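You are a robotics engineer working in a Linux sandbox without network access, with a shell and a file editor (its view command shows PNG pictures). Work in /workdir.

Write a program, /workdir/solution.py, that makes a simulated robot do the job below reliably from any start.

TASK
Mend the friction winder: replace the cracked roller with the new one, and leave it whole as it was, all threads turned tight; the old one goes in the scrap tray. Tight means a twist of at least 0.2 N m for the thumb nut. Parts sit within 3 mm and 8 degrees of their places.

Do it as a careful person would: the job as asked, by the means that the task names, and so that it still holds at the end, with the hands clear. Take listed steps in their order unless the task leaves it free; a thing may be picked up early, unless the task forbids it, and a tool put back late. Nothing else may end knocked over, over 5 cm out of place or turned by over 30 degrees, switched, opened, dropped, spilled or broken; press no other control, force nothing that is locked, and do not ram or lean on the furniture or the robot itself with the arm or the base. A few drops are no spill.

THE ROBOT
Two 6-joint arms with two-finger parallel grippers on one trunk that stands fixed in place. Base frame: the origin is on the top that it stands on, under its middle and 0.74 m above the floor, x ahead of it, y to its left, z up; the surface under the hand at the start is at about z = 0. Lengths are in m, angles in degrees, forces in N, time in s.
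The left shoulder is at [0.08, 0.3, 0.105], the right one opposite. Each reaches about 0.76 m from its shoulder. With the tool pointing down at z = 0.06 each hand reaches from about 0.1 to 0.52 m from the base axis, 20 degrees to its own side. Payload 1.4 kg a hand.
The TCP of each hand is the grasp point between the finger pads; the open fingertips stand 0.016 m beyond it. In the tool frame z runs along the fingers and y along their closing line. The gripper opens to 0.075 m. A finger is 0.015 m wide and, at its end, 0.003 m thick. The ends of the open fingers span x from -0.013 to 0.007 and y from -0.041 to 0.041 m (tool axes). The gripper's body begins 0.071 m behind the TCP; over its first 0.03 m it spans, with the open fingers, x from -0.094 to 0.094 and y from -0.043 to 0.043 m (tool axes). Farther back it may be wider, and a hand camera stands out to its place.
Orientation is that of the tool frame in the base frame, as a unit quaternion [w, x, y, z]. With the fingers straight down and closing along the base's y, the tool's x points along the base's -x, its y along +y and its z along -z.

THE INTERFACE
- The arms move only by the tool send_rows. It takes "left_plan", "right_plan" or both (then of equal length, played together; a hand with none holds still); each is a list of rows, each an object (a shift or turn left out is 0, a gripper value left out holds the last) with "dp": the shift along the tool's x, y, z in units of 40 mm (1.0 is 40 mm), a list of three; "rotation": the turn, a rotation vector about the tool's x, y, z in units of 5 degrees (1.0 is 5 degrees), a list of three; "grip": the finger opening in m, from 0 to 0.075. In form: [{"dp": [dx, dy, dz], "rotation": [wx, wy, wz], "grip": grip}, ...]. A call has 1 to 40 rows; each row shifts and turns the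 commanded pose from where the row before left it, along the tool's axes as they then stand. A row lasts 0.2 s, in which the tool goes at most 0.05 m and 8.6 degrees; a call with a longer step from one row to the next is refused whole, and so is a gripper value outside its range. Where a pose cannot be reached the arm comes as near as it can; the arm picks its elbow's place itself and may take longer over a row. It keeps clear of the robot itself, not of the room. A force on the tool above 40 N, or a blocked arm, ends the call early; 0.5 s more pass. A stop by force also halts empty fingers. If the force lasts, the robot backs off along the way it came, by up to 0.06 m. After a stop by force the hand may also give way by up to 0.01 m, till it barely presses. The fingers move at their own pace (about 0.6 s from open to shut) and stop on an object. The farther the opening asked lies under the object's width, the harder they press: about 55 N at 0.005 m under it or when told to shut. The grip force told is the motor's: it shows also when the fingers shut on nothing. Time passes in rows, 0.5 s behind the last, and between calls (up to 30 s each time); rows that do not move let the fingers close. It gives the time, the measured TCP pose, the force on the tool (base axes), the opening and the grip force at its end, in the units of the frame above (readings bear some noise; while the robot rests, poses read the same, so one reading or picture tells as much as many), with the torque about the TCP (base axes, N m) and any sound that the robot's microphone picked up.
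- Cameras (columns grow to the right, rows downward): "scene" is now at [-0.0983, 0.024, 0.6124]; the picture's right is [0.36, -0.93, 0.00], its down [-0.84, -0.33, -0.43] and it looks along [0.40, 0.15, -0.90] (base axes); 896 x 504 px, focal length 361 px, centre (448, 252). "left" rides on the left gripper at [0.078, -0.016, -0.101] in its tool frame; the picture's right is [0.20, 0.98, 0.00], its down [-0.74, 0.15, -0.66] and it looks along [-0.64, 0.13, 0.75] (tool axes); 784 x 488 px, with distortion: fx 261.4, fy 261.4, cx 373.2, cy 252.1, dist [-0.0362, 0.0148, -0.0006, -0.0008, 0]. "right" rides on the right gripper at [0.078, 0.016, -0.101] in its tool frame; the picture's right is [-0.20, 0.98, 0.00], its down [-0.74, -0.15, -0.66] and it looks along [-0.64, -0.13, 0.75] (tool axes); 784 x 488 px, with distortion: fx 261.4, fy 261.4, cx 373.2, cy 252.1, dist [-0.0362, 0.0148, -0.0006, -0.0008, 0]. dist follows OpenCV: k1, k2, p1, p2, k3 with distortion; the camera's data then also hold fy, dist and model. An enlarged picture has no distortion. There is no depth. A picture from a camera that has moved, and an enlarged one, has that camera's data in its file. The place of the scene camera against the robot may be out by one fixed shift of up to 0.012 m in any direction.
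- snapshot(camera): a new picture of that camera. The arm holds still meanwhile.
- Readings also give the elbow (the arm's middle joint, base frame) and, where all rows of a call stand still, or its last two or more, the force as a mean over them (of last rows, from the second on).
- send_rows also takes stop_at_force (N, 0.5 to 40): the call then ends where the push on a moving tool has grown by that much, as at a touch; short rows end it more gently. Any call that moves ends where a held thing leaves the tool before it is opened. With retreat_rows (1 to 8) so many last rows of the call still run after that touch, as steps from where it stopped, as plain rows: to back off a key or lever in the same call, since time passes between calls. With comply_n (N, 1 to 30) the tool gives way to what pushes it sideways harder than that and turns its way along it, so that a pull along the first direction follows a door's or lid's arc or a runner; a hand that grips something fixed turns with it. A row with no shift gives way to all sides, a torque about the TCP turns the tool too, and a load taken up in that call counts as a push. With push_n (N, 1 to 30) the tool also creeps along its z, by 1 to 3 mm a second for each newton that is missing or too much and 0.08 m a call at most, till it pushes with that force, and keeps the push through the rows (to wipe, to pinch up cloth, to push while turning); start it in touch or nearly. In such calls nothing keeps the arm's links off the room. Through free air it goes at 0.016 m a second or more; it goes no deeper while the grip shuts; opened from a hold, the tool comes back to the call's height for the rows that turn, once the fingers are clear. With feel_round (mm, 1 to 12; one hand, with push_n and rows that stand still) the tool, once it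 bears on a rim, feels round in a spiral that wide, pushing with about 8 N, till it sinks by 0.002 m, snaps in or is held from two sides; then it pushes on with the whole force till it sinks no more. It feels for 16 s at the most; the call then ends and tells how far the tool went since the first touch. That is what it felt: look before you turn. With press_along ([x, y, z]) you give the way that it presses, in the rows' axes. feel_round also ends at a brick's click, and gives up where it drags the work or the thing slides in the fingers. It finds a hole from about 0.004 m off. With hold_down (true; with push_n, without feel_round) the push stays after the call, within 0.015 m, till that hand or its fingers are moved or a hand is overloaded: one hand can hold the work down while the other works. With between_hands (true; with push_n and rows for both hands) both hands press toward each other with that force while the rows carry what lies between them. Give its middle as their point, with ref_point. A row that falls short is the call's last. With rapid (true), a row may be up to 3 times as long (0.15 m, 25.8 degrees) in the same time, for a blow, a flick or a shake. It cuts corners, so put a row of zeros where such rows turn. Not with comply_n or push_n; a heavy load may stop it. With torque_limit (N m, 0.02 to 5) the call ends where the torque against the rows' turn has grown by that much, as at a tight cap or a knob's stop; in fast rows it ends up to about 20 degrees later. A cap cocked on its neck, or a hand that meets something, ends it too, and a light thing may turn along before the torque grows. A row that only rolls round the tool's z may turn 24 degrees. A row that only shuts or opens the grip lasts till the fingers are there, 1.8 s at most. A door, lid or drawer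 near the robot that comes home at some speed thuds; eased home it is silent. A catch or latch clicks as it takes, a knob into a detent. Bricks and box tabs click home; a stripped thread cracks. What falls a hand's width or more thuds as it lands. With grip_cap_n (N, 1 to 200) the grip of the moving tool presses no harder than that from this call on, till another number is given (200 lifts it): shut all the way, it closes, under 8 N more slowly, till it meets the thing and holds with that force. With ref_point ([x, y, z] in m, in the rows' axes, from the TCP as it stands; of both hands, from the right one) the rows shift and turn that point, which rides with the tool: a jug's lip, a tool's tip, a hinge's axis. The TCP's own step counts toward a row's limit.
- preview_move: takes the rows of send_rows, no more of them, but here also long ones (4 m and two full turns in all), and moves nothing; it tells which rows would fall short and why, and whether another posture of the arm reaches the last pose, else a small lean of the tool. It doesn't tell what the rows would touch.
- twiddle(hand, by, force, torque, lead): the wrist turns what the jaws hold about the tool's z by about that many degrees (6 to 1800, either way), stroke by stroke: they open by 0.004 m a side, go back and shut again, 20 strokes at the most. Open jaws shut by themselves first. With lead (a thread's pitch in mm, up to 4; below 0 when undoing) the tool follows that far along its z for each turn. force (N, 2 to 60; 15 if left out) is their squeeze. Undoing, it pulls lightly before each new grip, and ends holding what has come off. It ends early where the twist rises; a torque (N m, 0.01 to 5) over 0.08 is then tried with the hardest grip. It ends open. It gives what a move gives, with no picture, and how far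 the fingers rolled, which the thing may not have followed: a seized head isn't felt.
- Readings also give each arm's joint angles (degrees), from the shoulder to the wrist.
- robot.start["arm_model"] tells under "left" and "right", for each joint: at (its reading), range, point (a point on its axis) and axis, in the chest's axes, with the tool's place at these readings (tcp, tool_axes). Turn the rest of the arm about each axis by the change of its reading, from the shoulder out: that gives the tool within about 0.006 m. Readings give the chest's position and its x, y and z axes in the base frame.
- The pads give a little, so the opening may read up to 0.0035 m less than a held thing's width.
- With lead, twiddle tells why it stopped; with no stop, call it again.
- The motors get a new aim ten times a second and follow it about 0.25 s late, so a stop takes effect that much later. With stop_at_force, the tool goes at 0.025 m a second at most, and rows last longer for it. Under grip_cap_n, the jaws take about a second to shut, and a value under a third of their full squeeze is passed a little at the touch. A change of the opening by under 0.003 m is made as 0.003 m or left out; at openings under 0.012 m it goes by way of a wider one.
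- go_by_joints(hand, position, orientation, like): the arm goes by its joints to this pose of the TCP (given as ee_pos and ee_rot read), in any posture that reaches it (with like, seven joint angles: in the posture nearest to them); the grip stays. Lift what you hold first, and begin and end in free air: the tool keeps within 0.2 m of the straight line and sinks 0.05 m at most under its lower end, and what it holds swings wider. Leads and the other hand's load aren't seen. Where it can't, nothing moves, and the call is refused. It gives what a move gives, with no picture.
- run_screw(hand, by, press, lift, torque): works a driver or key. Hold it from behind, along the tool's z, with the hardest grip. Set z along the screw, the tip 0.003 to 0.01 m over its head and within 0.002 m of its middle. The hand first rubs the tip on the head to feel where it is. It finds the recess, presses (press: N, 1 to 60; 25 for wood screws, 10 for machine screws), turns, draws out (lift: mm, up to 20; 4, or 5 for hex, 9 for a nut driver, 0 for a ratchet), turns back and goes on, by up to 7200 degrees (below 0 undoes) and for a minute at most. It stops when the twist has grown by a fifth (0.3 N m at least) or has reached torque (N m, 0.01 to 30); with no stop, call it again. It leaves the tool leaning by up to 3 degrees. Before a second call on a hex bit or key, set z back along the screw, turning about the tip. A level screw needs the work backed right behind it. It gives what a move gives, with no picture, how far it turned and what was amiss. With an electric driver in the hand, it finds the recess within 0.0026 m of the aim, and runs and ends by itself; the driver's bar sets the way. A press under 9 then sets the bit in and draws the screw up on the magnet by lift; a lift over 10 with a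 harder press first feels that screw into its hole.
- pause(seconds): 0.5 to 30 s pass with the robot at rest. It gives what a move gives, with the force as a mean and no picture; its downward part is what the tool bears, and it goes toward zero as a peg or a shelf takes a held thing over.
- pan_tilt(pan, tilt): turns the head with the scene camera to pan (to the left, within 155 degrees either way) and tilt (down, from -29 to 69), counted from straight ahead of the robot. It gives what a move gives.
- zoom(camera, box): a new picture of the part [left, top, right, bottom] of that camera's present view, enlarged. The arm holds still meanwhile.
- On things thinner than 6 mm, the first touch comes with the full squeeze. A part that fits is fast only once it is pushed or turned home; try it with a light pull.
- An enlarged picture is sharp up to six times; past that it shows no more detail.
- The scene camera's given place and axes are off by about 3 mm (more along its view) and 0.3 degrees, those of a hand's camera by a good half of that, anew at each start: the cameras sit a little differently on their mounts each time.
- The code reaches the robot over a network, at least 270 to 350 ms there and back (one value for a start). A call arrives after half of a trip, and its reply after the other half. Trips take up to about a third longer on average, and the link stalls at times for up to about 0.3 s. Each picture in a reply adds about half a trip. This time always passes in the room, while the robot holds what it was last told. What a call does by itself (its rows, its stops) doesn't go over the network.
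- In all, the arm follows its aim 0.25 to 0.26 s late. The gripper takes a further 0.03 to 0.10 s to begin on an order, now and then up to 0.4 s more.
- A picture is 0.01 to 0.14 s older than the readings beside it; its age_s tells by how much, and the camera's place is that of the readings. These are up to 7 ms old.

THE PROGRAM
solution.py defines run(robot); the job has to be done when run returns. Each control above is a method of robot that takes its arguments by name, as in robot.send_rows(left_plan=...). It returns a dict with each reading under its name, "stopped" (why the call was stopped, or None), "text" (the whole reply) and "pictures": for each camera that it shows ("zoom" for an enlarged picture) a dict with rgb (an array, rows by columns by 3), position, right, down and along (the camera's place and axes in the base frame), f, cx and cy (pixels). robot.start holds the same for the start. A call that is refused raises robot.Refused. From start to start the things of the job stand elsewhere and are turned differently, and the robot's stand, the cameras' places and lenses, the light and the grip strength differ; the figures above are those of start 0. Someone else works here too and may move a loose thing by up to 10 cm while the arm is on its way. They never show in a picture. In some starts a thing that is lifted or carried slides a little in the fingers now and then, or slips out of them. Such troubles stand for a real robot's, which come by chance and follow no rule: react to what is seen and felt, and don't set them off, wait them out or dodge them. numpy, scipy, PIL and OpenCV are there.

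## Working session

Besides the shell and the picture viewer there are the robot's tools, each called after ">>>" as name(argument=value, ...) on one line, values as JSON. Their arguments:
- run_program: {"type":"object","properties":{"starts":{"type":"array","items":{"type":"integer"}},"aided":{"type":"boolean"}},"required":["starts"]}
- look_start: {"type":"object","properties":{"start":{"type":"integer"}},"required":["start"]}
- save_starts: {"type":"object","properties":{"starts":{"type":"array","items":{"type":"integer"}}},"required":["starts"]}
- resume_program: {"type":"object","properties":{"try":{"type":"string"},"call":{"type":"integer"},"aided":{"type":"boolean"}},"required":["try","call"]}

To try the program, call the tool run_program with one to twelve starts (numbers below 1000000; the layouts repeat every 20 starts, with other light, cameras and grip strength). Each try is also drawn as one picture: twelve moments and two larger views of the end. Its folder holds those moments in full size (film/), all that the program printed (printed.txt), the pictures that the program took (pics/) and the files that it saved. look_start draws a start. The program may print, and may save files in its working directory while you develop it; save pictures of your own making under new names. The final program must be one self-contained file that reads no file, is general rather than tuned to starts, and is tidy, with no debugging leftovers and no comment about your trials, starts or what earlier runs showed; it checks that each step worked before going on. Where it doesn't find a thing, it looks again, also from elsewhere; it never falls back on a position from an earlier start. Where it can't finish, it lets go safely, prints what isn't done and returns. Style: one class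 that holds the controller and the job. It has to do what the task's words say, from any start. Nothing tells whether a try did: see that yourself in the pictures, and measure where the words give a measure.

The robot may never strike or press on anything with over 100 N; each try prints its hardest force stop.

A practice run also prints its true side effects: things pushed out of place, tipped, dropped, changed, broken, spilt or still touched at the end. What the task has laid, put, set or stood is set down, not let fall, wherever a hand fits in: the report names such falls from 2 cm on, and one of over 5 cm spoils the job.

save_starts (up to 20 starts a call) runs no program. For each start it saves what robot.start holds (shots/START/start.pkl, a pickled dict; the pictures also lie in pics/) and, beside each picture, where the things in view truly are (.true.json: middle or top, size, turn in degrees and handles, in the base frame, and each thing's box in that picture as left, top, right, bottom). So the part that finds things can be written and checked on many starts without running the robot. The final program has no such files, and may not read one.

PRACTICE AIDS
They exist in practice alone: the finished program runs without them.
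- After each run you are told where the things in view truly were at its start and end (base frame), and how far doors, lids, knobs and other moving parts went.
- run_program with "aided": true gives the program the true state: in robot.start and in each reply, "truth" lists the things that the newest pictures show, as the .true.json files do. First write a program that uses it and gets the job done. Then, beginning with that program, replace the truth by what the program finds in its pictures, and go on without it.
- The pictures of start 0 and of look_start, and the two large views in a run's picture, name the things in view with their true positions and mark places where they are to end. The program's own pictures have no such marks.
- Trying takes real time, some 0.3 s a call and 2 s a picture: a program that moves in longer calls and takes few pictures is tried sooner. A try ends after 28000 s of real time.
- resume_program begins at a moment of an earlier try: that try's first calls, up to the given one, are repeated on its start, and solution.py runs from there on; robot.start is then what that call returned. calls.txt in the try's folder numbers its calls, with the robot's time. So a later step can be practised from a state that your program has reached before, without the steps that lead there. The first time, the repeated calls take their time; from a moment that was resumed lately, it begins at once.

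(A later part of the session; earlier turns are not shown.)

```bash
cd /workdir; cat src/e_see.py; cat src/z_dev.py
```

```text
    # ------------------------------------------------------------ seeing

    def picture(self, camera, points=None, margin=10, least=200):
        """A picture without distortion, enlarged to show these world points."""
        whole = self.robot.start["pictures"][camera]
        size = np.array(whole["rgb"].shape[1::-1])
        low, high = 0 * size, size
        if points is not None:
            at = self.head_error @ self.head if camera == "scene" else self.true_pose() @ self.hand.mount
            lens = SimpleNamespace(pose=at, f=whole["f"], centre=(whole["cx"], whole["cy"]))
            spots = np.clip(pixels(lens, points), 0, size)
            half = np.minimum(np.maximum(np.ptp(spots, axis=0) / 2 + margin, size * least / size[0] / 2), size / 2)
            middle = np.clip((spots.min(0) + spots.max(0)) / 2, half, size - half)
            low, high = middle - half, middle + half
        shot = self.robot.zoom(camera=camera, box=[int(value) for value in (*low, *high)])["pictures"]["zoom"]
        view = SimpleNamespace(size=shot["rgb"].shape[1::-1], f=shot["f"], centre=np.array([shot["cx"], shot["cy"]]),
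                               smooth=cv2.GaussianBlur(shot["rgb"].astype(np.float32), (0, 0), 0.8), maps={})
        if camera == "scene":
            self.head = self.camera_pose(shot)
            view.pose, view.gripper = self.head_error @ self.head, []
        else:
            view.reading = self.camera_pose(shot) @ inv(self.hand.stated_mount)
            self.put_camera(view, self.true_pose(view.reading))
        return view

    def put_camera(self, view, tool):
        """Sets the hand's pose in one of its pictures, and with it that of what it holds."""
        view.tool, view.pose = tool, tool @ self.hand.mount
        view.gripper = [SimpleNamespace(shape=gripper_shape(round(self.hand.width)), pose=tool, margin=-0.8)]
        if self.held:
            self.held.pose = tool @ self.held.in_hand

    def hiding(self, view, things):
        """All else that may hide the things in a picture."""
        return view.gripper + [part for part in self.parts.values()
                               if part.state != "lost" and not any(part is thing for thing in things)]

    def find_fingers(self):
        """Measures where the hand's camera sits against the fingers."""
        hand, form = self.hand, gripper_shape(self.hand.width)
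        view = self.picture(hand.name, place(self.true_pose(), np.vstack(form.hulls[2::2])), 35)
        fit = search(view, [SimpleNamespace(shape=form, pose=view.tool)], [], view.tool,
                     np.array([2.5, 2.5, 2.5, 0.1, 0.1, 0.1]), draws=2000)
        if fit.score > 0.4:
            hand.mount = inv(pose(fit.change[:3], fit.change[3:])) @ hand.mount
        return fit.score > 0.4

    def take_bearings(self, rough=False):
        """Looks at the winder with the hand's camera and corrects the arm's model by it."""
        fixed = [part for part in self.parts.values() if part.state == "seated"]
        view = self.picture(self.hand.name, np.vstack([place(part.pose, part.shape.corners) for part in fixed]),
                            40 if rough else 8, 330)
        others = self.hiding(view, fixed)
        if rough:
            fit = search(view, fixed, others, view.tool, np.array([9, 9, 7, 3, 3, 3.0]), blur=9, draws=30000)
        else:
            fit = align(view, fixed, others, view.tool, np.array([2, 2, 2, 0.7, 0.7, 0.7]))
            if fit.score < 0.6:
                fit = search(view, fixed, others, view.tool, np.array([4, 4, 3, 1, 1, 1.5]))
        if fit.score > 0.5 and fit.count > 250 and (rough or norm(fit.change[:3]) < 8):
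            self.put_camera(view, inv(fit.motion) @ view.tool)
            self.learn(view.reading, view.tool)
            return True
        return False

    def check_winder(self):
        if not self.take_bearings():
            raise RuntimeError("the winder isn't where it was")

    def locate(self, part, spread=(4, 4, 1.5, 1, 1, 3)):
        """Looks for a part with the hand's camera near where it is expected."""
        view = self.picture(self.hand.name, place(part.pose, part.shape.corners), 45)
        pivot = pose(place(part.pose, part.shape.middle))
        fit = search(view, [part], self.hiding(view, [part]), pivot, np.array(spread, float), draws=4000)
        if fit.score > part.sure:
            part.pose = fit.motion @ part.pose
        return fit.score > part.sure

    def check_grasp(self):
        """Measures how the held part sits in the fingers."""
        part = self.held
        view = self.picture(self.hand.name, place(self.true_pose() @ part.in_hand, part.shape.corners), 25, 260)
        others, pivot = self.hiding(view, [part]), view.tool @ pose((0, 0, PAD))
        fit = align(view, [part], others, pivot, np.array([1.2, 0.8, 0.8, 0.7, 1.2, 0.7]))
        if fit.score < max(0.75, part.sure):
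            wider = search(view, [part], others, pivot, np.array([max(4, part.shape.span / 18), 1, 4, 1.5, 8, 1.5]))
            fit = wider if wider.score > fit.score + 0.08 else fit
        if fit.score > 0.4:
            part.pose = fit.motion @ part.pose
            part.in_hand = inv(view.tool) @ part.pose

    def survey(self):
        """Finds the winder, the scrap tray and the bare table with the scene camera."""
        found = None
        for pan, tilt in ((20, 55), (0, 62), (35, 48), (-20, 55)):
            self.read(self.robot.pan_tilt(pan=pan, tilt=tilt))
            if found is None and (found := self.find_winder("scene")) is not None:
                self.head_error = self.winder @ inv(found) @ self.head_error
            if found is not None and self.find_tray(view := self.picture("scene")):
                break
        else:
            raise RuntimeError("the winder and the scrap tray weren't both found")
        red, blue, green = np.abs(tints(view))
        taken = cv2.morphologyEx(1 - ((red < 0.09) & (blue < 0.15) & (green < 0.5)).astype(np.uint8),
                                 cv2.MORPH_OPEN, np.ones((3, 3)))
        self.bare = CELL * cv2.distanceTransform(np.pad(1 - taken, 1), cv2.DIST_L2, 5)[1:-1, 1:-1]
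        labels = cv2.connectedComponents(taken * (TABLE[..., 0] > self.winder[0, 3] + 80) * np.isfinite(red))[1]
        tall = np.isin(labels, labels[-1][labels[-1] > 0]).astype(np.uint8)
        rim = TABLE[tall > cv2.erode(tall, np.ones((3, 3)))][::3]
        self.walls = np.vstack([rim + (0, 0, height) for height in range(0, 200, 10)])
        reach = norm(TABLE[..., :2] - self.hand.points[0, :2], axis=2)
        self.field = (cv2.dilate(tall, np.ones((15, 41))) == 0) & (reach > 100) & (reach < 560)

    def find_winder(self, camera):
        """Finds the winder by its teal plate and fits all of it to an enlarged picture. Returns that pose or None."""
        red, blue, _ = tints(self.picture(camera), 12)
        for patch in patches((red < -0.36) & (blue < 0.45), 50, 4000)[:3]:
            unseen = max(BASE.span - patch.sides[1], 0) / 2
            view = self.picture(camera, place(patch.pose, BASE.corners * (1.25 + unseen / 120)))
            fits = []
            for shift, turn in product((-unseen, 0, unseen) if unseen > 8 else [0], (0, 180)):
                guess = patch.pose @ upright((0, shift, 0), turn)
                things = [SimpleNamespace(shape=part.shape, pose=guess @ KINDS[name]["seat"])
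                          for name, part in self.parts.items() if part.state == "seated"]
                fit = search(view, things, view.gripper, guess, np.array([6, 8, 7, 0.3, 0.3, 3]), keep=3)
                fits.append((fit.score, fit.motion @ guess))
            score, found = max(fits, key=first)
            if score > 0.6:
                self.put_winder(upright((*found[:2, 3], 0), heading(found)))
                return found
        return None

    def put_winder(self, at):
        """Notes where the winder stands, and with it the seats and all that is on them."""
        self.winder = at
        for name, known in KINDS.items():
            part, seat = self.parts[name], at @ known["seat"]
            if self.on_peg(part):
                part.pose = seat @ inv(part.seat) @ part.pose
            part.seat = seat

    def find_tray(self, view):
        """Finds the scrap tray, the one large red thing."""
        red, blue, _ = tints(view, 16)
        for patch in patches((red > 0.35) & (blue > 0.08), 30, 4000):
            if 85 < patch.sides[0] < 135 and 105 < patch.sides[1] < 155:
                self.tray.pose, self.tray.state = patch.pose, "loose"
                return True
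        return False

    @staticmethod
    def on_peg(part):
        """Whether the part is somewhere on its stud, pin or shaft."""
        x, y, z = part.pose[:3, 3] - part.seat[:3, 3]
        return np.hypot(x, y) < 6 and -5 < z < max(part.rise, 1)

    def colour_of(self, part, view):
        """The cells of the TABLE grid toward which a picture shows the part's colour, known things left out."""
        mask = self.field.copy()
        for tint, (low, high) in zip(tints(view), part.colour):
            mask &= (tint > low) & (tint < high)
        alike = [other for other in self.hiding(view, [part]) if getattr(other, "colour", PALE) == part.colour]
        mask[mask] = ~hidden(alike, view.pose[:3, 3], TABLE[mask])
        return mask

    @staticmethod
    def sightings(part, mask):
        """The poses of the patches of about the part's size, the nearest to its last place first."""
        likely = [patch.pose for patch in patches(mask, 12, 100) if 0.4 < patch.sides[1] / part.shape.span < 2.5]
        return sorted(likely, key=lambda at: norm(offset(at, part.pose)[:2]))

    def identify(self, part, view, mask, seen):
        """Fits each way of lying to the part whose colour shows toward seen. Returns the best merit, score and pose."""
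        eye, form = view.pose[:3, 3], part.shape
        ray, heights = (eye - seen[:3, 3]) / eye[2], np.arange(70.0)
        known = [other for other in self.parts.values() if other.state != "lost" and other is not part]
        floor = heights[hidden(known, eye, seen[:3, 3] + np.outer(heights, ray))].max(initial=0)
        aside, turn = np.clip(form.span / 8, 4, 12), min(12, 800 / form.span)
        fits = []
        for way in part.lies:
            guess = upright((0, 0, 0), heading(seen)) @ way
            middle = place(guess, form.middle)
            centre = seen[:3, 3] + (floor + middle[2] - place(guess, form.corners)[:, 2].min()) * ray
            thing = SimpleNamespace(shape=form, pose=pose(centre - middle) @ guess)
            flat = pose(centre), (aside, aside, 3, 1, 1, turn), 0.0
            askew = pose(centre, swing((0, 0, 1), ray)), (aside, aside, 14, turn, turn, turn), 0.05
            for pivot, spread, handicap in (flat, askew):
                fit = search(view, [thing], view.gripper, pivot, np.array(spread), blur=9, draws=6000, keep=2)
                found = SimpleNamespace(shape=form, pose=fit.motion @ thing.pose)
                if fit.count > 40 and place(found.pose, form.corners)[:, 2].min() > -8:
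                    fits.append((fit.score + standing_out(mask, eye, found) / 2 - handicap, fit.score, found.pose))
        return max(fits, key=first, default=(0, 0, None))

    def look_over(self, at, height):
        """Takes the open hand to about this height, to where its camera sees this place in front of the fingers."""
        ahead, obstacles = upright((*self.hand.points[0, :2], 0), self.bearing(at)), self.obstacles()
        reach = np.clip(norm(self.reach(at)) + 30 - 0.47 * height, 180, 380)
        tools = [self.lifted(ahead @ downward((reach - back, 0, 0), 0), height + up)
                 for up, back in product((0, 40), (0, 30, 60))]
        self.travel(max(tools, key=lambda tool: self.gap(obstacles, place(tool, gripper_shape(75).cloud))), 75)
        self.take_bearings()

    def spot(self, part):
        """Looks closely at the place where the part is thought to be, and finds out how it lies."""
        self.look_over(part.pose, 100 + part.shape.span / 2.5)
        mask = self.colour_of(part, self.picture(self.hand.name))
        for at in self.sightings(part, mask)[:1]:
            around = 0.8 * part.shape.span * np.array(list(product((-1, 1), (-1, 1), [0])))
            merit, score, found = self.identify(part, self.picture(self.hand.name, at[:3, 3] + around), mask, at)
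            if merit > 0.75:
                part.pose, part.state, part.sure = found, "loose", min(part.sure, score - 0.15)
                return True
        return False

    def seek(self, part):
        """Looks for a lost part: on its peg if it was over it, then where it was last, then from other places."""
        last = part.pose
        if norm(offset(last, part.seat)[:2]) < 12:
            part.pose = part.seat
            if self.locate(part, (1, 1, 5, 1, 1, 3)):
                part.state = "loose"
                return
        round_about = [upright(self.hand.points[0], bearing) @ pose((280, 0, 0)) for bearing in (15, -35, -70, 45)]
        for at in [last, None] + round_about:
            if at is None:
                self.withdraw()
            else:
                self.look_over(at, 190)
            part.pose = last
            mask = self.colour_of(part, self.picture("scene" if at is None else self.hand.name))
            for part.pose in self.sightings(part, mask)[:3]:
                if self.spot(part):
                    return
        part.pose = last
        raise RuntimeError(f"the {part.name} wasn't found")



# ======== development only
import pickle, os, time, traceback
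np.set_printoptions(precision=2, suppress=True, linewidth=220)
class Counter:
    def __init__(s, robot): s._r = robot; s.n = 0; s.start = robot.start; s.Refused = robot.Refused; s.truth = robot.start.get('truth'); s.last = None
    def __getattr__(s, name):
        f = getattr(s._r, name)
        def g(**kw):
            r = f(**kw); s.n += 1; s.last = r
            if r.get('truth'): s.truth = r['truth']
            return r
        return g
LOG = []
def _wrap(name):
    f = globals()[name]
    def g(view, *a, **k):
        _wrap.depth += 1
        try: r = f(view, *a, **k)
        finally: _wrap.depth -= 1
        if _wrap.depth == 0: LOG.append((name[0], getattr(view, 'index', -1), r))
        return r
    globals()[name] = g
_wrap.depth = 0; _wrap('align'); _wrap('search')
TRUE = {'cone': 'yarn cone', 'crank': 'winder crank', 'crank-end nut': 'thumb nut', 'cone-end nut': 'thumb nut', 'bar': 'bridge bar', 'base': 'winder base', 'wheel': 'drive wheel'}
def say(*a):
    with open('log.txt', 'a') as f: print(*a, file=f)
class Dev(Mender):
    def __init__(s, robot):
        s.views = []; s.depth = 0
        super().__init__(Counter(robot))
    def picture(s, camera, *a, **k):
        v = super().picture(camera, *a, **k); v.index = len(s.views)
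        cv2.imwrite('v%03d.png' % v.index, s.robot.last['pictures']['zoom']['rgb'][:, :, ::-1])
        d = {k: x for k, x in vars(v).items() if k not in ('smooth', 'gripper', 'maps')}
        s.views.append(dict(d, camera=camera, call=s.robot.n, width=s.hand.width, mount=s.hand.mount, angles=s.hand.angles, truth=s.robot.truth, held=s.held and s.held.name, winder=s.winder,
                            parts={n: (p.state, p.pose, getattr(p, 'in_hand', None)) for n, p in s.parts.items()}))
        return v
    def dump(s): pickle.dump(s.views, open('views.pkl', 'wb'))
    def checkpoint(s, name):
        st = {k: v for k, v in vars(s).items() if k not in ('robot', 'views')}
        st['parts'] = {n: SimpleNamespace(**{k: x for k, x in vars(p).items() if k != 'shape'}) for n, p in s.parts.items()}; st['held'] = s.held and s.held.name
        pickle.dump((st, {k: v for k, v in s.robot.start.items()}, s.robot.n), open('cp_%s.pkl' % name.replace(' ', '_'), 'wb')); say('CHECKPOINT', name, s.robot.n); s.dump()
    @classmethod
    def restore(cls, robot, path):
        st, start, n = pickle.load(open(path, 'rb')); s = cls.__new__(cls); vars(s).update(st); s.views = []
        for k, p in s.parts.items():
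            if k in KINDS: vars(p).update({**KINDS[k], 'seat': s.winder @ KINDS[k]['seat']})
            else: p.shape = TRAY
        s.held = s.held and s.parts[s.held]; s.tray = s.parts['scrap tray']
        s.robot = Counter(robot); s.robot.start = start; s.robot.n = n
        return s
    def things(s):
        t = s.robot.truth or []; return t['things'] if isinstance(t, dict) else t
    def true(s, name):
        return [(np.array(o['centre']) * 1000, o['yaw'], o['tilt']) for o in s.things() if o['name'] == TRUE.get(name, name)]
    def against(s, part):
        """estimate minus truth, both against the winder"""
        b = s.true('base'); t = s.true(part.name)
        if b: s.last_base = b
        b = getattr(s, 'last_base', None)
        if not (b and t): return ''
        W = upright((*b[0][0][:2], 0), b[0][1] + 90); c = part.shape.corners; mid = place(inv(s.winder) @ part.pose, (c.min(0) + c.max(0)) / 2)
        e = min(t, key=lambda o: norm(place(inv(W), o[0]) - mid))
        return 'est %s lean %.1f err %s true tilt %s' % (mid.round(1), lean(part.pose), (mid - place(inv(W), e[0])).round(1), e[2])
    def extra(s):
        return [l for l in s.told.split('\n') if not l.startswith(('clock', 'left_', 'right_', 'chest', 'head', 'left joints allow', 'right joints allow'))] or ''
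    def send(s, commands, grip=None, **k):
        try: return super().send(commands, grip, **k)
        finally:
            h = s.hand; t = inv(s.winder) @ s.true_pose(); r = s.robot.last
            say('      . %d t%.0f n%d' % (s.robot.n, r['clock'], len(commands)), t[:3, 3].round(1), 'y%.1f l%.1f' % (heading(t), 180 - lean(t)), 'lag', s.lag().round(1), 'Fz %.0f Tz %.2f w%.1f' % (r[h.name + '_ft_force'][2], h.twist, h.width), s.extra())
def _trace(name):
    f = getattr(Mender, name)
    def g(s, *a, **k):
        names = [x.name for x in a if hasattr(x, 'name')]; del LOG[:]; looks = name in ('take_bearings', 'locate', 'check_grasp', 'find_fingers', 'find_winder', 'find_tray')
        if not looks: say(' ' * s.depth + name, *names)
        s.depth += 1; t0 = time.time()
        try: r = f(s, *a, **k)
        except RuntimeError as e:
            if not getattr(e, 'said', 0): say('MISHAP', e); e.said = 1
            raise
        finally: s.depth -= 1
        if name == 'identify':
            p = a[0]; sc = np.array([x.score for _, _, x in LOG]).reshape(-1, 2); k = np.argsort(-sc.max(1))[:4]
            if r[2] is not None: say(' ' * s.depth + '-> v%d merit %.2f score %.2f' % (a[1].index, r[0], r[1]), ['%d(l%.0f) %.2f/%.2f' % (i, lean(p.lies[i]), *sc[i]) for i in k], s.against(SimpleNamespace(name=p.name, shape=p.shape, pose=r[2])), '%.0fs' % (time.time() - t0))
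            s.views[-1].update(what=(name, p.name), seen=a[3], best=r, base=getattr(s, 'last_base', None))
        if looks:
            part = s.held if name == 'check_grasp' else a[0] if name in ('locate', 'spot') else None
            say(' ' * s.depth + name, *names, r if isinstance(r, bool) else '', *['%s v%d %.2f n%d %s' % (n, i, x.score, x.count, x.change.round(1)) for n, i, x in LOG], s.against(part) if part else '')
            if s.views: s.views[-1]['fits'] = [(n, x) for n, i, x in LOG]; s.views[-1]['what'] = (name, part and part.name)
        return r
    setattr(Dev, name, g)
for _n in ('take_bearings locate check_grasp find_fingers find_winder find_tray survey reach_for draw_off unscrew screw_on tighten park scrap set_down put_on fit lower comes_off recover seek spot press_home fetch identify feel line_up get_oriented').split():
    if hasattr(Mender, _n): _trace(_n)
```

```bash
cd /workdir; cat src/f_job.py
```

```text
    # ------------------------------------------------------------ taking hold and letting go

    @staticmethod
    def grasp_of(hold, spin, tilt=0):
        """A tool pose in the part's axes that has the fingertips at the hold's contact point."""
        return downward(hold.contact, spin, hold.tilt + tilt) @ pose((0, 0, -PAD))

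    @staticmethod
    def seats(part):
        """The poses in which the part may sit on the winder."""
        turns = range(0, 360, 15) if len(part.holds[0].spins) > 2 else [0]
        return [part.seat @ pose(turn=(0, 0, angle)) for angle in turns]

    @staticmethod
    def handy(part, hold, in_hand):
        """Whether the part, held so, can be put on the winder."""
        return (hold is part.holds[0] and 180 - lean(in_hand) < part.slant
                and norm(place(in_hand, hold.contact) - (0, 0, PAD)) < 8)

    def askew(self, tool):
        """How far the hand is turned away from the arm's own direction."""
        return abs(wrapped(heading(tool) - self.bearing(tool)))

    def grasps(self, part):
        """The ways to take the part as it lies, the handiest first, each as its cost, its hold and the tool's pose."""
        found = []
        for rank, hold in enumerate(part.holds):
            for spin, tilt in product(hold.spins, range(-180, 180, 10)):
                grasp = self.grasp_of(hold, spin, tilt)
                tool = part.pose @ grasp
                if lean(tool) > 133 and abs(tool[2, 1]) < 0.55:
                    cost = (not self.handy(part, hold, inv(grasp))) + rank / 10 + (tilt / 60) ** 2
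                    found.append((cost + self.askew(tool) / 1e4, hold, grasp))
        return sorted(found, key=first)

    def choose_grasp(self, part, goals):
        """The handiest grasp that leaves the hand room, both where the part is and at one of the goals."""
        obstacles, best = self.obstacles(part), (-np.inf, None, None)
        for cost, hold, grasp in self.grasps(part):
            if best[0] >= 1 - cost:
                break
            merit = self.ease(part.pose @ grasp, hold, obstacles, part.rise + 10 if self.on_peg(part) else 15)
            if goals and merit > max(0.2, best[0] + cost) and self.handy(part, hold, inv(grasp)):
                merit = min(merit, self.choose_goal(hold, inv(grasp), goals, obstacles, part.rise + 10)[0])
            if merit > 0.2:
                best = max(best, (min(merit, 1) - cost, hold, grasp), key=first)
        if best[1] is None:
            raise RuntimeError(f"the hand can't get at the {part.name}")
        part.hold = best[1]
        return best[2]

    def choose_goal(self, hold, in_hand, goals, obstacles, rise):
        """The ease and the pose of the goal at which the hand, holding a part so, is best off."""
        best = -np.inf, None
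        for goal in sorted(goals, key=lambda goal: self.askew(goal @ inv(in_hand))):
            best = max(best, (self.ease(goal @ inv(in_hand), hold, obstacles, rise), goal), key=first)
            if best[0] >= 1:
                break
        return best

    def yaw(self):
        """The tool's heading, within half a turn of the arm's."""
        tool = self.true_pose()
        return self.bearing(tool) + wrapped(heading(tool) - self.bearing(tool))

    def hover(self, part, tool):
        """The tool's pose raised till the fingertips are above the part."""
        return self.lifted(tool, max(tool[2, 3] + 25, place(part.pose, part.shape.corners)[:, 2].max() + 28))

    def reach_for(self, part, grasp):
        """Puts the open fingers round the part."""
        self.travel(self.hover(part, part.pose @ grasp), part.hold.width + OPENING)
        if self.on_peg(part):
            self.check_winder()
        else:
            self.take_bearings()
        if part.state != "seated" and not self.locate(part):
            part.state = "lost"
            raise RuntimeError(f"the {part.name} isn't where it was")
        self.move(self.hover(part, part.pose @ grasp), raised(part.pose @ grasp, 8), stride=12.0)
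        self.settle(part.pose @ grasp, 1.0)

    def close_on(self, part):
        self.grip(0)
        if abs(self.hand.width - part.hold.width) > 4:
            self.grip(part.hold.width + OPENING)
            part.state = "loose"
            raise RuntimeError(f"the fingers didn't get the {part.name}")
        part.in_hand = inv(self.true_pose()) @ part.pose
        part.in_hand[1, 3] -= place(part.in_hand, part.hold.contact)[1]
        part.state, self.held = "held", part

    def let_go(self):
        """Takes the strain off the held part and opens the fingers."""
        part, tool = self.held, self.true_pose()
        part.pose, part.state, self.held = tool @ part.in_hand, "loose", None
        self.strain(tool)
        self.grip(part.hold.width + OPENING)

    def back_off(self, part):
        self.move(raised(self.true_pose(), 12), self.hover(part, self.true_pose()), stride=12.0)

    def lower(self, target, push=5.5):
        """Lets the tool down to target till it presses by push (mm of lag). Returns how far short it stays."""
        aim = self.true_pose()[2, 3] - target[2, 3]
        while aim > -push - 3 and self.lag()[2] > -push:
            aim -= 4
            self.strain(raised(target, aim), stride=2.0)
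        return self.true_pose()[2, 3] - target[2, 3]

    def feel(self, tool):
        """Taps the held part round about on what it stands on till it sinks. Returns the tool's goal from there."""
        top = self.true_pose()[2, 3]
        for tap in range(1, 17):
            aside = (0.5 + 0.7 * np.sqrt(tap)) * np.array([np.cos(2.4 * tap), np.sin(2.4 * tap)])
            aim = nudged(tool, np.r_[aside, top - tool[2, 3], 0, 0, 1.5 * np.sin(1.7 * tap)])
            here = self.true_pose()
            self.strain(raised(here, top + 4 - here[2, 3]), raised(aim, 4), raised(aim, -7), stride=5.0)
            here = self.true_pose()
            if here[2, 3] < top - 2:
                return nudged(tool, offset(tool, here) * (1, 1, 0, 0, 0, 1))
            top = max(top, here[2, 3])
        return None

    def press_home(self):
        """Pushes the held part down on its peg till it has snapped home, or harder than any such fit takes."""
        tool = self.true_pose()
        for depth in range(8, 75, 4):
            snapped = "snap" in self.told
            if self.strain(raised(tool, -depth), stride=2.5) or snapped or self.hand.push > 29:
                break
        self.strain(raised(tool, self.true_pose()[2, 3] - tool[2, 3]))

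    def draw_off(self, part):
        """Draws the held part straight up till it is clear of its peg."""
        seated = upright(part.seat[:3, 3], heading(self.true_pose() @ part.in_hand)) @ inv(part.in_hand)
        aim = self.true_pose()[2, 3] - seated[2, 3]
        while self.true_pose()[2, 3] - seated[2, 3] < part.rise + 5:
            if self.lag()[2] > 34:
                self.strain(seated)
                raise RuntimeError(f"the {part.name} doesn't come off")
            aim += 5
            self.strain(raised(seated, aim), stride=2.5)
        self.move(self.true_pose())
        self.take_bearings()

    # ------------------------------------------------------------ the nuts

    def stroke_ends(self, nut):
        """The tool's least and greatest yaw between which it can turn the nut."""
        middle = 15 * round(self.bearing(nut.seat) / 15)
        ends = [middle, middle]
        for _ in range(6):
            for end, step in enumerate((-15, 15)):
                tool = upright(nut.seat[:3, 3]) @ self.grasp_of(nut.hold, ends[end] + step)
                if min(self.room(tool), self.room(raised(tool, nut.rise + 8))) > 1.5:
                    ends[end] += step
        if ends[1] - ends[0] < 45:
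            raise RuntimeError(f"the {nut.name} is out of reach")
        return ends

    def winding(self, nut, tool, angle, step=8.0, lead=True):
        """The tool's poses as it turns by angle about the nut's stud, following the thread."""
        axis = pose(nut.seat[:3, 3])
        return [axis @ upright((0, 0, lead * PITCH * turn / 360), turn) @ inv(axis) @ tool
                for turn in np.linspace(0, angle, 1 + int(np.ceil(abs(angle) / step)))[1:]]

    def comes_off(self):
        """Tries the held nut with a light pull; if it is fast, the hand goes back."""
        tool = self.true_pose()
        for aim in range(9, 22, 3):
            self.strain(raised(tool, aim))
            if self.true_pose()[2, 3] > tool[2, 3] + 3:
                return True
            if self.hand.push < -6.5:
                break
        self.strain(tool)
        return False

    def regrip(self, nut, yaw, height):
        """Opens, swings the hand to this yaw and takes the nut anew, which stands so high over its seat."""
        self.let_go()
        nut.pose = raised(nut.seat, height)
        tool = upright(nut.pose[:3, 3]) @ self.grasp_of(nut.hold, yaw)
        path = self.winding(nut, tool, self.yaw() - yaw, 15.0, False)
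        self.arrive(self.send([self.command_for(at) for at in path[::-1] + [tool] * 2], rapid=True))
        self.check_winder()
        self.settle(tool, 1.1)
        self.close_on(nut)

    def unscrew(self, nut):
        low, high = self.stroke_ends(nut)
        self.reach_for(nut, pose(turn=(0, 0, -heading(nut.pose))) @ self.grasp_of(nut.hold, low))
        self.close_on(nut)
        height = max(0.0, nut.pose[2, 3] - nut.seat[2, 3])
        for _ in range(int(12 * 360 / (high - low))):
            self.strain(*self.winding(nut, self.true_pose(), high - low))
            height = min(height + PITCH * (high - low) / 360, THREAD)
            if height > THREAD - 1.3 and self.comes_off():
                return
            self.regrip(nut, low, height)
        raise RuntimeError(f"the {nut.name} doesn't come off")

    def screw_on(self, nut):
        low, high = self.stroke_ends(nut)
        for attempt in range(5):
            tool = self.line_up(nut, upright(nut.seat[:3, 3], high - heading(inv(nut.in_hand))))
            if self.lower(tool) > THREAD + 1.3 or attempt % 2:
                self.feel(tool)
            self.strain(*self.winding(nut, raised(self.true_pose(), -5), low - high))
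            if not self.comes_off():
                break
        else:
            raise RuntimeError(f"the {nut.name} doesn't take its thread")
        height, running = THREAD - PITCH * (high - low) / 360, []
        for _ in range(int(12 * 360 / (high - low))):
            self.regrip(nut, high, height)
            if self.strain(*self.winding(nut, self.true_pose(), low - high), torque_limit=0.22):
                if self.tighten(nut, low, np.median(running or [0.05])):
                    return
            else:
                running.append(self.hand.twist)
            height = max(height - PITCH * (high - low) / 360, 0)
        raise RuntimeError(f"the {nut.name} doesn't come tight")

    def tighten(self, nut, low, running):
        """Turns the nut on in small steps, as far as yaw low, till its twist is well over what is asked."""
        firm = 0
        for tool in self.winding(nut, self.true_pose(), min(low - 5 - self.yaw(), -3), 2.5):
            self.strain(tool)
            firm += self.hand.twist - running > TWIST
            if firm == 2:
                return True
        return False

    # ------------------------------------------------------------ the steps

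    def pick(self, part, goals=()):
        """Gets the part into the hand, off the winder or off the table."""
        if part.state == "lost":
            self.seek(part)
        if part is not self.held:
            on_peg = self.on_peg(part)
            if on_peg and part.shape is NUT:
                self.unscrew(part)
            else:
                self.reach_for(part, self.choose_grasp(part, goals))
                self.close_on(part)
            if on_peg:
                self.draw_off(part)
            else:
                self.move(raised(self.true_pose(), 15), stride=8.0)
        self.check_grasp()

    @staticmethod
    def laid(part):
        """The held part's pose on the table: at rest, or as near to that as the hand can lean."""
        turn = swing((part.hold.rest @ inv(part.in_hand))[:3, 2], (0, 0, -1))
        at = pose(turn=turn * (1 - 45 / max(45, norm(turn)))) @ part.hold.rest
        fingers = place(at @ inv(part.in_hand), gripper_shape(round(part.hold.width + OPENING)).corners)
        return raised(at, -min(*place(at, part.shape.corners)[:, 2], *(fingers[:, 2] - 0.5)))

    def spots(self, part, obstacles):
        """Places of bare table, the nearest first, each with the poses in which the held part fits there."""
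        points = TABLE[::7, ::7][self.bare[::7, ::7] > 24]
        turns = [upright((0, 0, 0), yaw) @ self.laid(part) for yaw in range(0, 360, 15)]
        outline = part.shape.cloud[::4]
        for point in points[np.argsort(norm(points - part.seat[:3, 3], axis=1))]:
            poses = [pose(point) @ turn for turn in turns]
            poses = [at for at in poses if self.bare[cells(place(at, outline))].min() > 14]
            poses = [at for at in poses if self.gap(obstacles, place(at, outline)) > 28]
            if poses:
                yield poses

    def park(self, part):
        """Takes the part and sets it down on bare table."""
        self.pick(part)
        obstacles, best = self.obstacles(), (0.2, None)
        for poses in islice(self.spots(part, obstacles), 120):
            best = max(best, self.choose_goal(part.hold, part.in_hand, poses, obstacles, 30), key=first)
            if best[0] >= 1:
                break
        if best[1] is None:
            raise RuntimeError(f"there is no place to put the {part.name}")
        self.travel(raised(best[1] @ inv(part.in_hand), 16))
        self.check_grasp()
        self.set_down(part, best[1])

    def set_down(self, part, goal):
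        """Lets the held part down till it stands, lets go and looks how it has come to lie."""
        self.move(raised(goal @ inv(part.in_hand), 9), stride=8.0)
        self.settle(raised(goal @ inv(part.in_hand), 7), 2.0)
        if self.lower(goal @ inv(part.in_hand), 4.0) > 8:
            self.bare[norm(TABLE[..., :2] - goal[:2, 3], axis=2) < 60] = 0
            raise RuntimeError(f"something lies where the {part.name} was to go")
        self.let_go()
        part.pose = raised(part.pose, goal[2, 3] - part.pose[2, 3])
        self.back_off(part)
        if lean(goal @ inv(part.hold.rest)) > 3 or not self.locate(part, (3, 3, 0.7, 1, 1, 3)):
            self.spot(part)

    def in_tray(self, part):
        return part is not self.held and np.abs(place(inv(self.tray.pose) @ part.pose, part.shape.middle)).max() < 48

    def scrap(self, roller):
        """Takes the cracked roller off its pin and lays it in the scrap tray."""
        if roller.state == "lost":
            self.seek(roller)
        if self.in_tray(roller):
            return
        self.pick(roller)
        tray = self.tray
        for height in (100, 75):
            self.travel(self.lifted(downward(tray.pose[:3, 3], self.bearing(tray.pose)), height))
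            if not self.find_tray(self.picture(self.hand.name)):
                tray.state = "lost"
                raise RuntimeError("the scrap tray isn't where it was")
        self.check_grasp()
        goal = self.lifted(downward(tray.pose[:3, 3], self.bearing(tray.pose)), 40) @ roller.in_hand
        goal[:2, 3] += tray.pose[:2, 3] - place(goal, roller.shape.middle)[:2]
        goal[2, 3] += TRAY_FLOOR - place(goal, roller.shape.corners)[:, 2].min()
        self.move(self.lifted(goal @ inv(roller.in_hand), 70))
        self.set_down(roller, goal)
        self.find_tray(self.picture(self.hand.name))
        if not self.in_tray(roller):
            raise RuntimeError("the cracked roller isn't in the scrap tray")

    def fetch(self, part):
        """Gets the part into the hand so that it can go on the winder, setting it down anew till it is righted."""
        for _ in range(5):
            self.pick(part, self.seats(part))
            if self.handy(part, part.hold, part.in_hand):
                return
            self.park(part)
        raise RuntimeError(f"the {part.name} can't be righted")

    def line_up(self, part, goal):
        """Brings the held part just over its peg. Returns the tool's pose that has it at goal."""
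        self.travel(raised(goal @ inv(part.in_hand), part.rise + 9))
        self.check_winder()
        self.check_grasp()
        tool = goal @ inv(part.in_hand)
        self.settle(raised(tool, part.rise + 3), 0.6)
        return tool

    def put_on(self, part, goal, within):
        """Lowers the held part over its peg till it stands within so much of goal."""
        for _ in range(4):
            tool = self.line_up(part, goal)
            for _ in range(4):
                if self.lower(tool) < within:
                    return
                tool = self.feel(tool)
                if tool is None:
                    break
            self.draw_off(part)
        raise RuntimeError(f"the {part.name} doesn't go on")

    def fit(self, part):
        """Puts the part in its place on the winder and makes it fast."""
        self.fetch(part)
        if part.shape is NUT:
            self.screw_on(part)
        else:
            goal = self.choose_goal(part.hold, part.in_hand, self.seats(part), self.obstacles(), part.rise + 10)[1]
            pushed = part.name in ("cone", "crank")
            self.put_on(part, goal, part.rise - 4 if pushed else 2.5)
            if pushed:
                self.press_home()
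        self.let_go()
        self.back_off(part)
        self.take_bearings()
        part.pose = raised(part.seat, max(0, part.pose[2, 3] - part.seat[2, 3]))
        self.locate(part, (1, 1, 3, 1, 1, 3))
        if part.pose[2, 3] - part.seat[2, 3] > 2.5:
            raise RuntimeError(f"the {part.name} doesn't sit home")
        part.pose, part.state = part.seat, "seated"

    # ------------------------------------------------------------ the job

    def look_down(self, shift=(0, 60), turn=10):
        """Takes the hand to a place from which its camera sees the whole winder."""
        at = pose(self.winder[:3, 3] + (*shift, 0))
        self.travel(self.lifted(downward(at[:3, 3], self.bearing(at) + turn), 170), None if self.held else 50)

    def get_oriented(self):
        """Finds the things with the scene camera, then learns the arm's errors from a few looks at the winder."""
        for _ in range(3):
            self.withdraw()
            self.survey()
            self.hand.doubt[6:12, 6:12] += np.diag(ERROR_SPREAD[6:12] ** 2)
            looks = 0
            for shift, turn in (((25, 110), -25), ((0, 60), 10), ((0, 0), -45)):
                self.look_down(shift, turn)
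                if self.hand.mount is self.hand.stated_mount:
                    self.find_fingers()
                looks += self.take_bearings(rough=looks < 2)
            if looks >= 2:
                return
        raise RuntimeError("the hand's camera doesn't find the winder")

    def get_free(self):
        """Takes all strain off the hand and lifts it. A part that is still on its peg is left there."""
        self.hand.command = self.hand.aim
        if self.held:
            self.held.pose = self.true_pose() @ self.held.in_hand
            if self.on_peg(self.held):
                self.let_go()
        tool = self.true_pose()
        self.strain(raised(tool, 10), self.lifted(tool, tool[2, 3] + 45), stride=12.0)
        self.hand.command = self.hand.reading

    def recover(self):
        """Gets the hand free after a mishap and makes sure where the winder stands."""
        self.get_free()
        self.look_down()
        if self.tray.state == "lost" or not (self.take_bearings() or self.find_winder(self.hand.name) is not None):
            self.get_oriented()

    def persist(self, step, part):
        """Does a step, beginning it anew after a mishap."""
        for attempt in range(6):
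            try:
                if attempt:
                    self.recover()
                return step(part)
            except (RuntimeError, self.robot.Refused) as trouble:
                print(f"Mishap: {trouble}.")
        raise RuntimeError("the same step failed again and again")

    def prepare(self):
        self.hand = self.hands["right"]
        self.withdraw()
        self.hand = self.hands["left"]
        self.get_oriented()
        self.parts["new roller"].pose = self.winder
```

```bash
cd /workdir; ls runs | tail -8; python3 dev/ev.py 027 | cut -c1-230 | head -150
```

```text
025_start0
025_start3
026_start0
026_start3
027_start0
027_start11
027_start3
027_start7
===== runs/027_start0
ok off cone 1 :: id v15 m1.31 s0.84 [-109 -62 36] l0/0 e0 1 downs
FAILED on cone the left hand was  :: 92:INJECT cone [195.  93. 150.]; id v29 m1.45 s0.98 [-176 17 24] l103/103 e1; 115:!the left hand was held up: out of reach; 123:!the left hand was held up: out of reach; 131:!the left hand was 
       TRUE cone [ 81. 159.  25.] [-177.   17.   25.] 172.0 103
ok off crank 1 :: id v38 m1.45 s0.98 [-176 17 24] l103/103 e1 1 downs
ok on crank 1 :: id v63 m0.97 s0.66 [ 36 156 11] l89/90 e1 2 downs
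ok off crank-end nut 1 :: id v98 m0.94 s0.53 [ 9 258 11] l90/90 e2 1 downs
ok on crank-end nut 2 :: id v114 m1.06 s0.64 [ 58 266 12] l47/47 e1 2 downs
ok off cone-end nut 1 :: id v150 m0.87 s0.45 [ -47 -184 11 ] l180/180 e3 1 downs
FAILED on cone-end nut something  :: down; 746:!something lies where the cone-end nut was to go; down; 766:!something lies where the cone-end nut was to go; down; 786:!something lies where the cone-end nut was to go; down; 806:!so
ok off bar 1 :: id v184 m1.13 s0.81 [ 40 127 32] l32/0 e134 1 downs
ok on bar 1 :: id v198 m1.22 s0.81 [86 86 5 ] l1/0 e128 1 downs
ok scrap cracked roller 1 :: id v213 m0.41 s0.40 [ 1 -95 53] l109/0 e59 1 downs
ok fit new roller 1 :: id v235 m1.28 s0.90 [-61 219 15] l0/0 e2 0 downs
===== runs/027_start11
FAILED off cone the hand can't ge :: 34:INJECT cone [184.  97. 146.]; id v15 m1.44 s0.98 [-118 -143 25] l104/104 e0; 58:!the left hand was held up: it met something; 64:!the hand can't get at the cone; 70:!the hand can't get at th
       TRUE cone [155. -11.  25.] [-110. -159.   25.] -24.0 103
FAILED off crank the hand can't g :: id v24 m1.46 s0.99 [-110 -158 24] l103/103 e1; 107:INJECT crank [219. 182. 123.]; id v33 m0.95 s0.59 [-42 101 37] l152/163 e18; loc-v35 0.31; 129:!the crank isn't where it was; id v41 m0.74 s0.
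       TRUE crank [217. 253.  21.] [-46. 105.  21.] -24.0 163
ok off crank-end nut 2 :: id v50 m0.85 s0.50 [-41 101 36] l151/163 e17 2 downs
ok on crank-end nut 3 :: id v96 m1.05 s0.63 [ 96 207 11] l180/180 e4 5 downs
FAILED off cone-end nut the cone- :: 599:INJECT cone-end nut [266.  12. 108.]; 622:!the cone-end nut wasn't found
       TRUE cone-end nut [ 713. -386.   13.] [ 445. -538.   13.] 129.0 90
ok off bar 1 :: id v158 m1.34 s0.95 [-56 -9 30] l13/14 e1 1 downs
ok on bar 2 :: id v172 m1.45 s1.00 [-140 -4 4 ] l0/0 e2 1 downs
ok scrap cracked roller 1 :: id v195 m1.22 s0.90 [ -78 -275 14] l0/180 e4 0 downs
ok fit new roller 2 :: id v203 m1.37 s0.96 [-74 251 14] l0/0 e5 1 downs
===== runs/027_start3
FAILED off cone the left hand was :: 35:INJECT cone [186.  81. 176.]; id v15 m1.41 s0.95 [-138 13 24] l104/104 e0; 58:!the left hand was held up: out of reach; 69:!the left hand was held up: out of reach; 80:!the left hand was hel
       TRUE cone [ 81. 145.  25.] [-139.   14.   25.] 128.0 104
FAILED off crank the hand can't g :: id v28 m1.40 s0.95 [-138 14 25 ] l104/104 e0; 116:INJECT crank [322. 169. 104.]; id v37 m0.88 s0.60 [ 67 -70 20] l60/58 e1; 134:!the hand can't get at the crank; 140:!the hand can't get at the 
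       TRUE crank [287.  60.  20.] [ 68. -70.  20.] 105.0 58
ok off crank-end nut 1 :: id v44 m0.90 s0.62 [ 67 -70 20 ] l61/58 e1 1 downs
FAILED on crank-end nut something :: 327:INJECT crank-end nut [256. 259. 112.]; id v79 m0.91 s0.52 [ 54 233 14] l90/90 e2; 355:!something is in the left hand's way; 371:!something is in the left hand's way; 387:!something is in th
       TRUE crank-end nut [274. 363.  13.] [ 54. 232.  13.] 111.0 90
FAILED off cone-end nut the cone- :: id v92 m0.87 s0.49 [ 54 233 14] l90/90 e3; 520:INJECT cone-end nut [221.  14. 108.]; id v113 m0.83 s0.66 [ 35 -154 11] l47/47 e1; loc-v115 0.46; 542:!the cone-end nut isn't where it was; id v12
       TRUE cone-end nut [254. -24.  11.] [  35. -155.   11.] -141.0 47
ok off bar 1 :: id v136 m0.87 s0.70 [ 35 -154 10] l47/47 e1 1 downs
FAILED on bar the bar isn't where :: 672:INJECT bar [283. 136. 117.]; id v159 m1.06 s0.72 [ 79 -10 27] l33/126 e2; loc-v161 0.49; 694:!the bar isn't where it was; id v167 m1.05 s0.71 [ 79 -10 26] l32/126 e1; loc-v169 0.54; 712:!th
       TRUE bar [299. 119.  26.] [ 80. -11.  26.] 42.0 126
FAILED scrap cracked roller the c :: id v182 m1.06 s0.72 [ 84 -14 13] l28/126 e14; 775:INJECT cracked roller [227.  58. 117.]; id v191 m0.48 s0.33 [ 1 -62 28] l116/32 e10; id v194 m0.27 s0.27 [ 24 -67 64] l66/32 e35; -> v197 merit
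       TRUE cracked roller [222.  63.  37.] [  3. -68.  37.] -103.0 32
ok fit new roller 1 :: id v241 m0.65 s0.71 [ 2 -67 37] l27/32 e1 1 downs
===== runs/027_start7
FAILED off cone the left hand was :: 35:INJECT cone [214.  83. 147.]; id v15 m1.41 s0.95 [-133 69 24] l104/104 e1; 55:!the left hand was held up: out of reach; 63:!the left hand was held up: out of reach; 71:!the left hand was hel
       TRUE cone [126. 207.  25.] [-134.   69.   25.] 106.0 104
ok off crank 1 :: id v22 m1.31 s0.89 [-133 69 24 ] l104/104 e1 1 downs
FAILED on crank the hand can't ge :: 157:!the hand can't get at the crank; 163:!the hand can't get at the crank; 169:!the hand can't get at the crank; 175:!the hand can't get at the crank
       TRUE crank [396. 179.  22.] [136.  42.  22.] -170.0 34
FAILED off crank-end nut the cran :: id v46 m1.03 s0.75 [135 42 22] l34/34 e1; 300:INJECT crank-end nut [210. 298. 102.]; id v67 m1.00 s0.56 [-45 116 21] l180/180 e1; loc-v69 0.38; 322:!the crank-end nut isn't where it was; id v75
       TRUE crank-end nut [215. 254.  22.] [-45. 117.  22.] -27.0 180
ok off cone-end nut 1 :: id v90 m1.00 s0.56 [-45 116 21] l180/180 e1 1 downs
FAILED on cone-end nut the hand c :: down; 570:INJECT cone-end nut [211.  -3. 110.]; id v133 m0.80 s0.42 [ 4 -156 11] l90/90 e3; 588:!the hand can't get at the cone-end nut; 594:!the hand can't get at the cone-end nut; 600:!the ha
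       TRUE cone-end nut [262. -19.  13.] [   2. -156.   13.] -93.0 90
ok off bar 1 :: id v140 m0.81 s0.45 [ 4 -156 11] l90/90 e3 1 downs
ok on bar 1 :: id v163 m1.34 s0.91 [-101 -89 5] l0/0 e1 1 downs
FAILED scrap cracked roller the h :: 766:INJECT cracked roller [278.   2. 114.]; id v178 m1.09 s0.69 [ 57 -157 19] l90/90 e3; 784:!the hand can't get at the cracked roller; 790:!the hand can't get at the cracked roller; 796:!the h
       TRUE cracked roller [316. -22.  18.] [  56. -159.   18.] -78.0 90
ok fit new roller 1 :: id v185 m1.07 s0.69 [ 57 -157 19] l90/90 e2 0 downs
```

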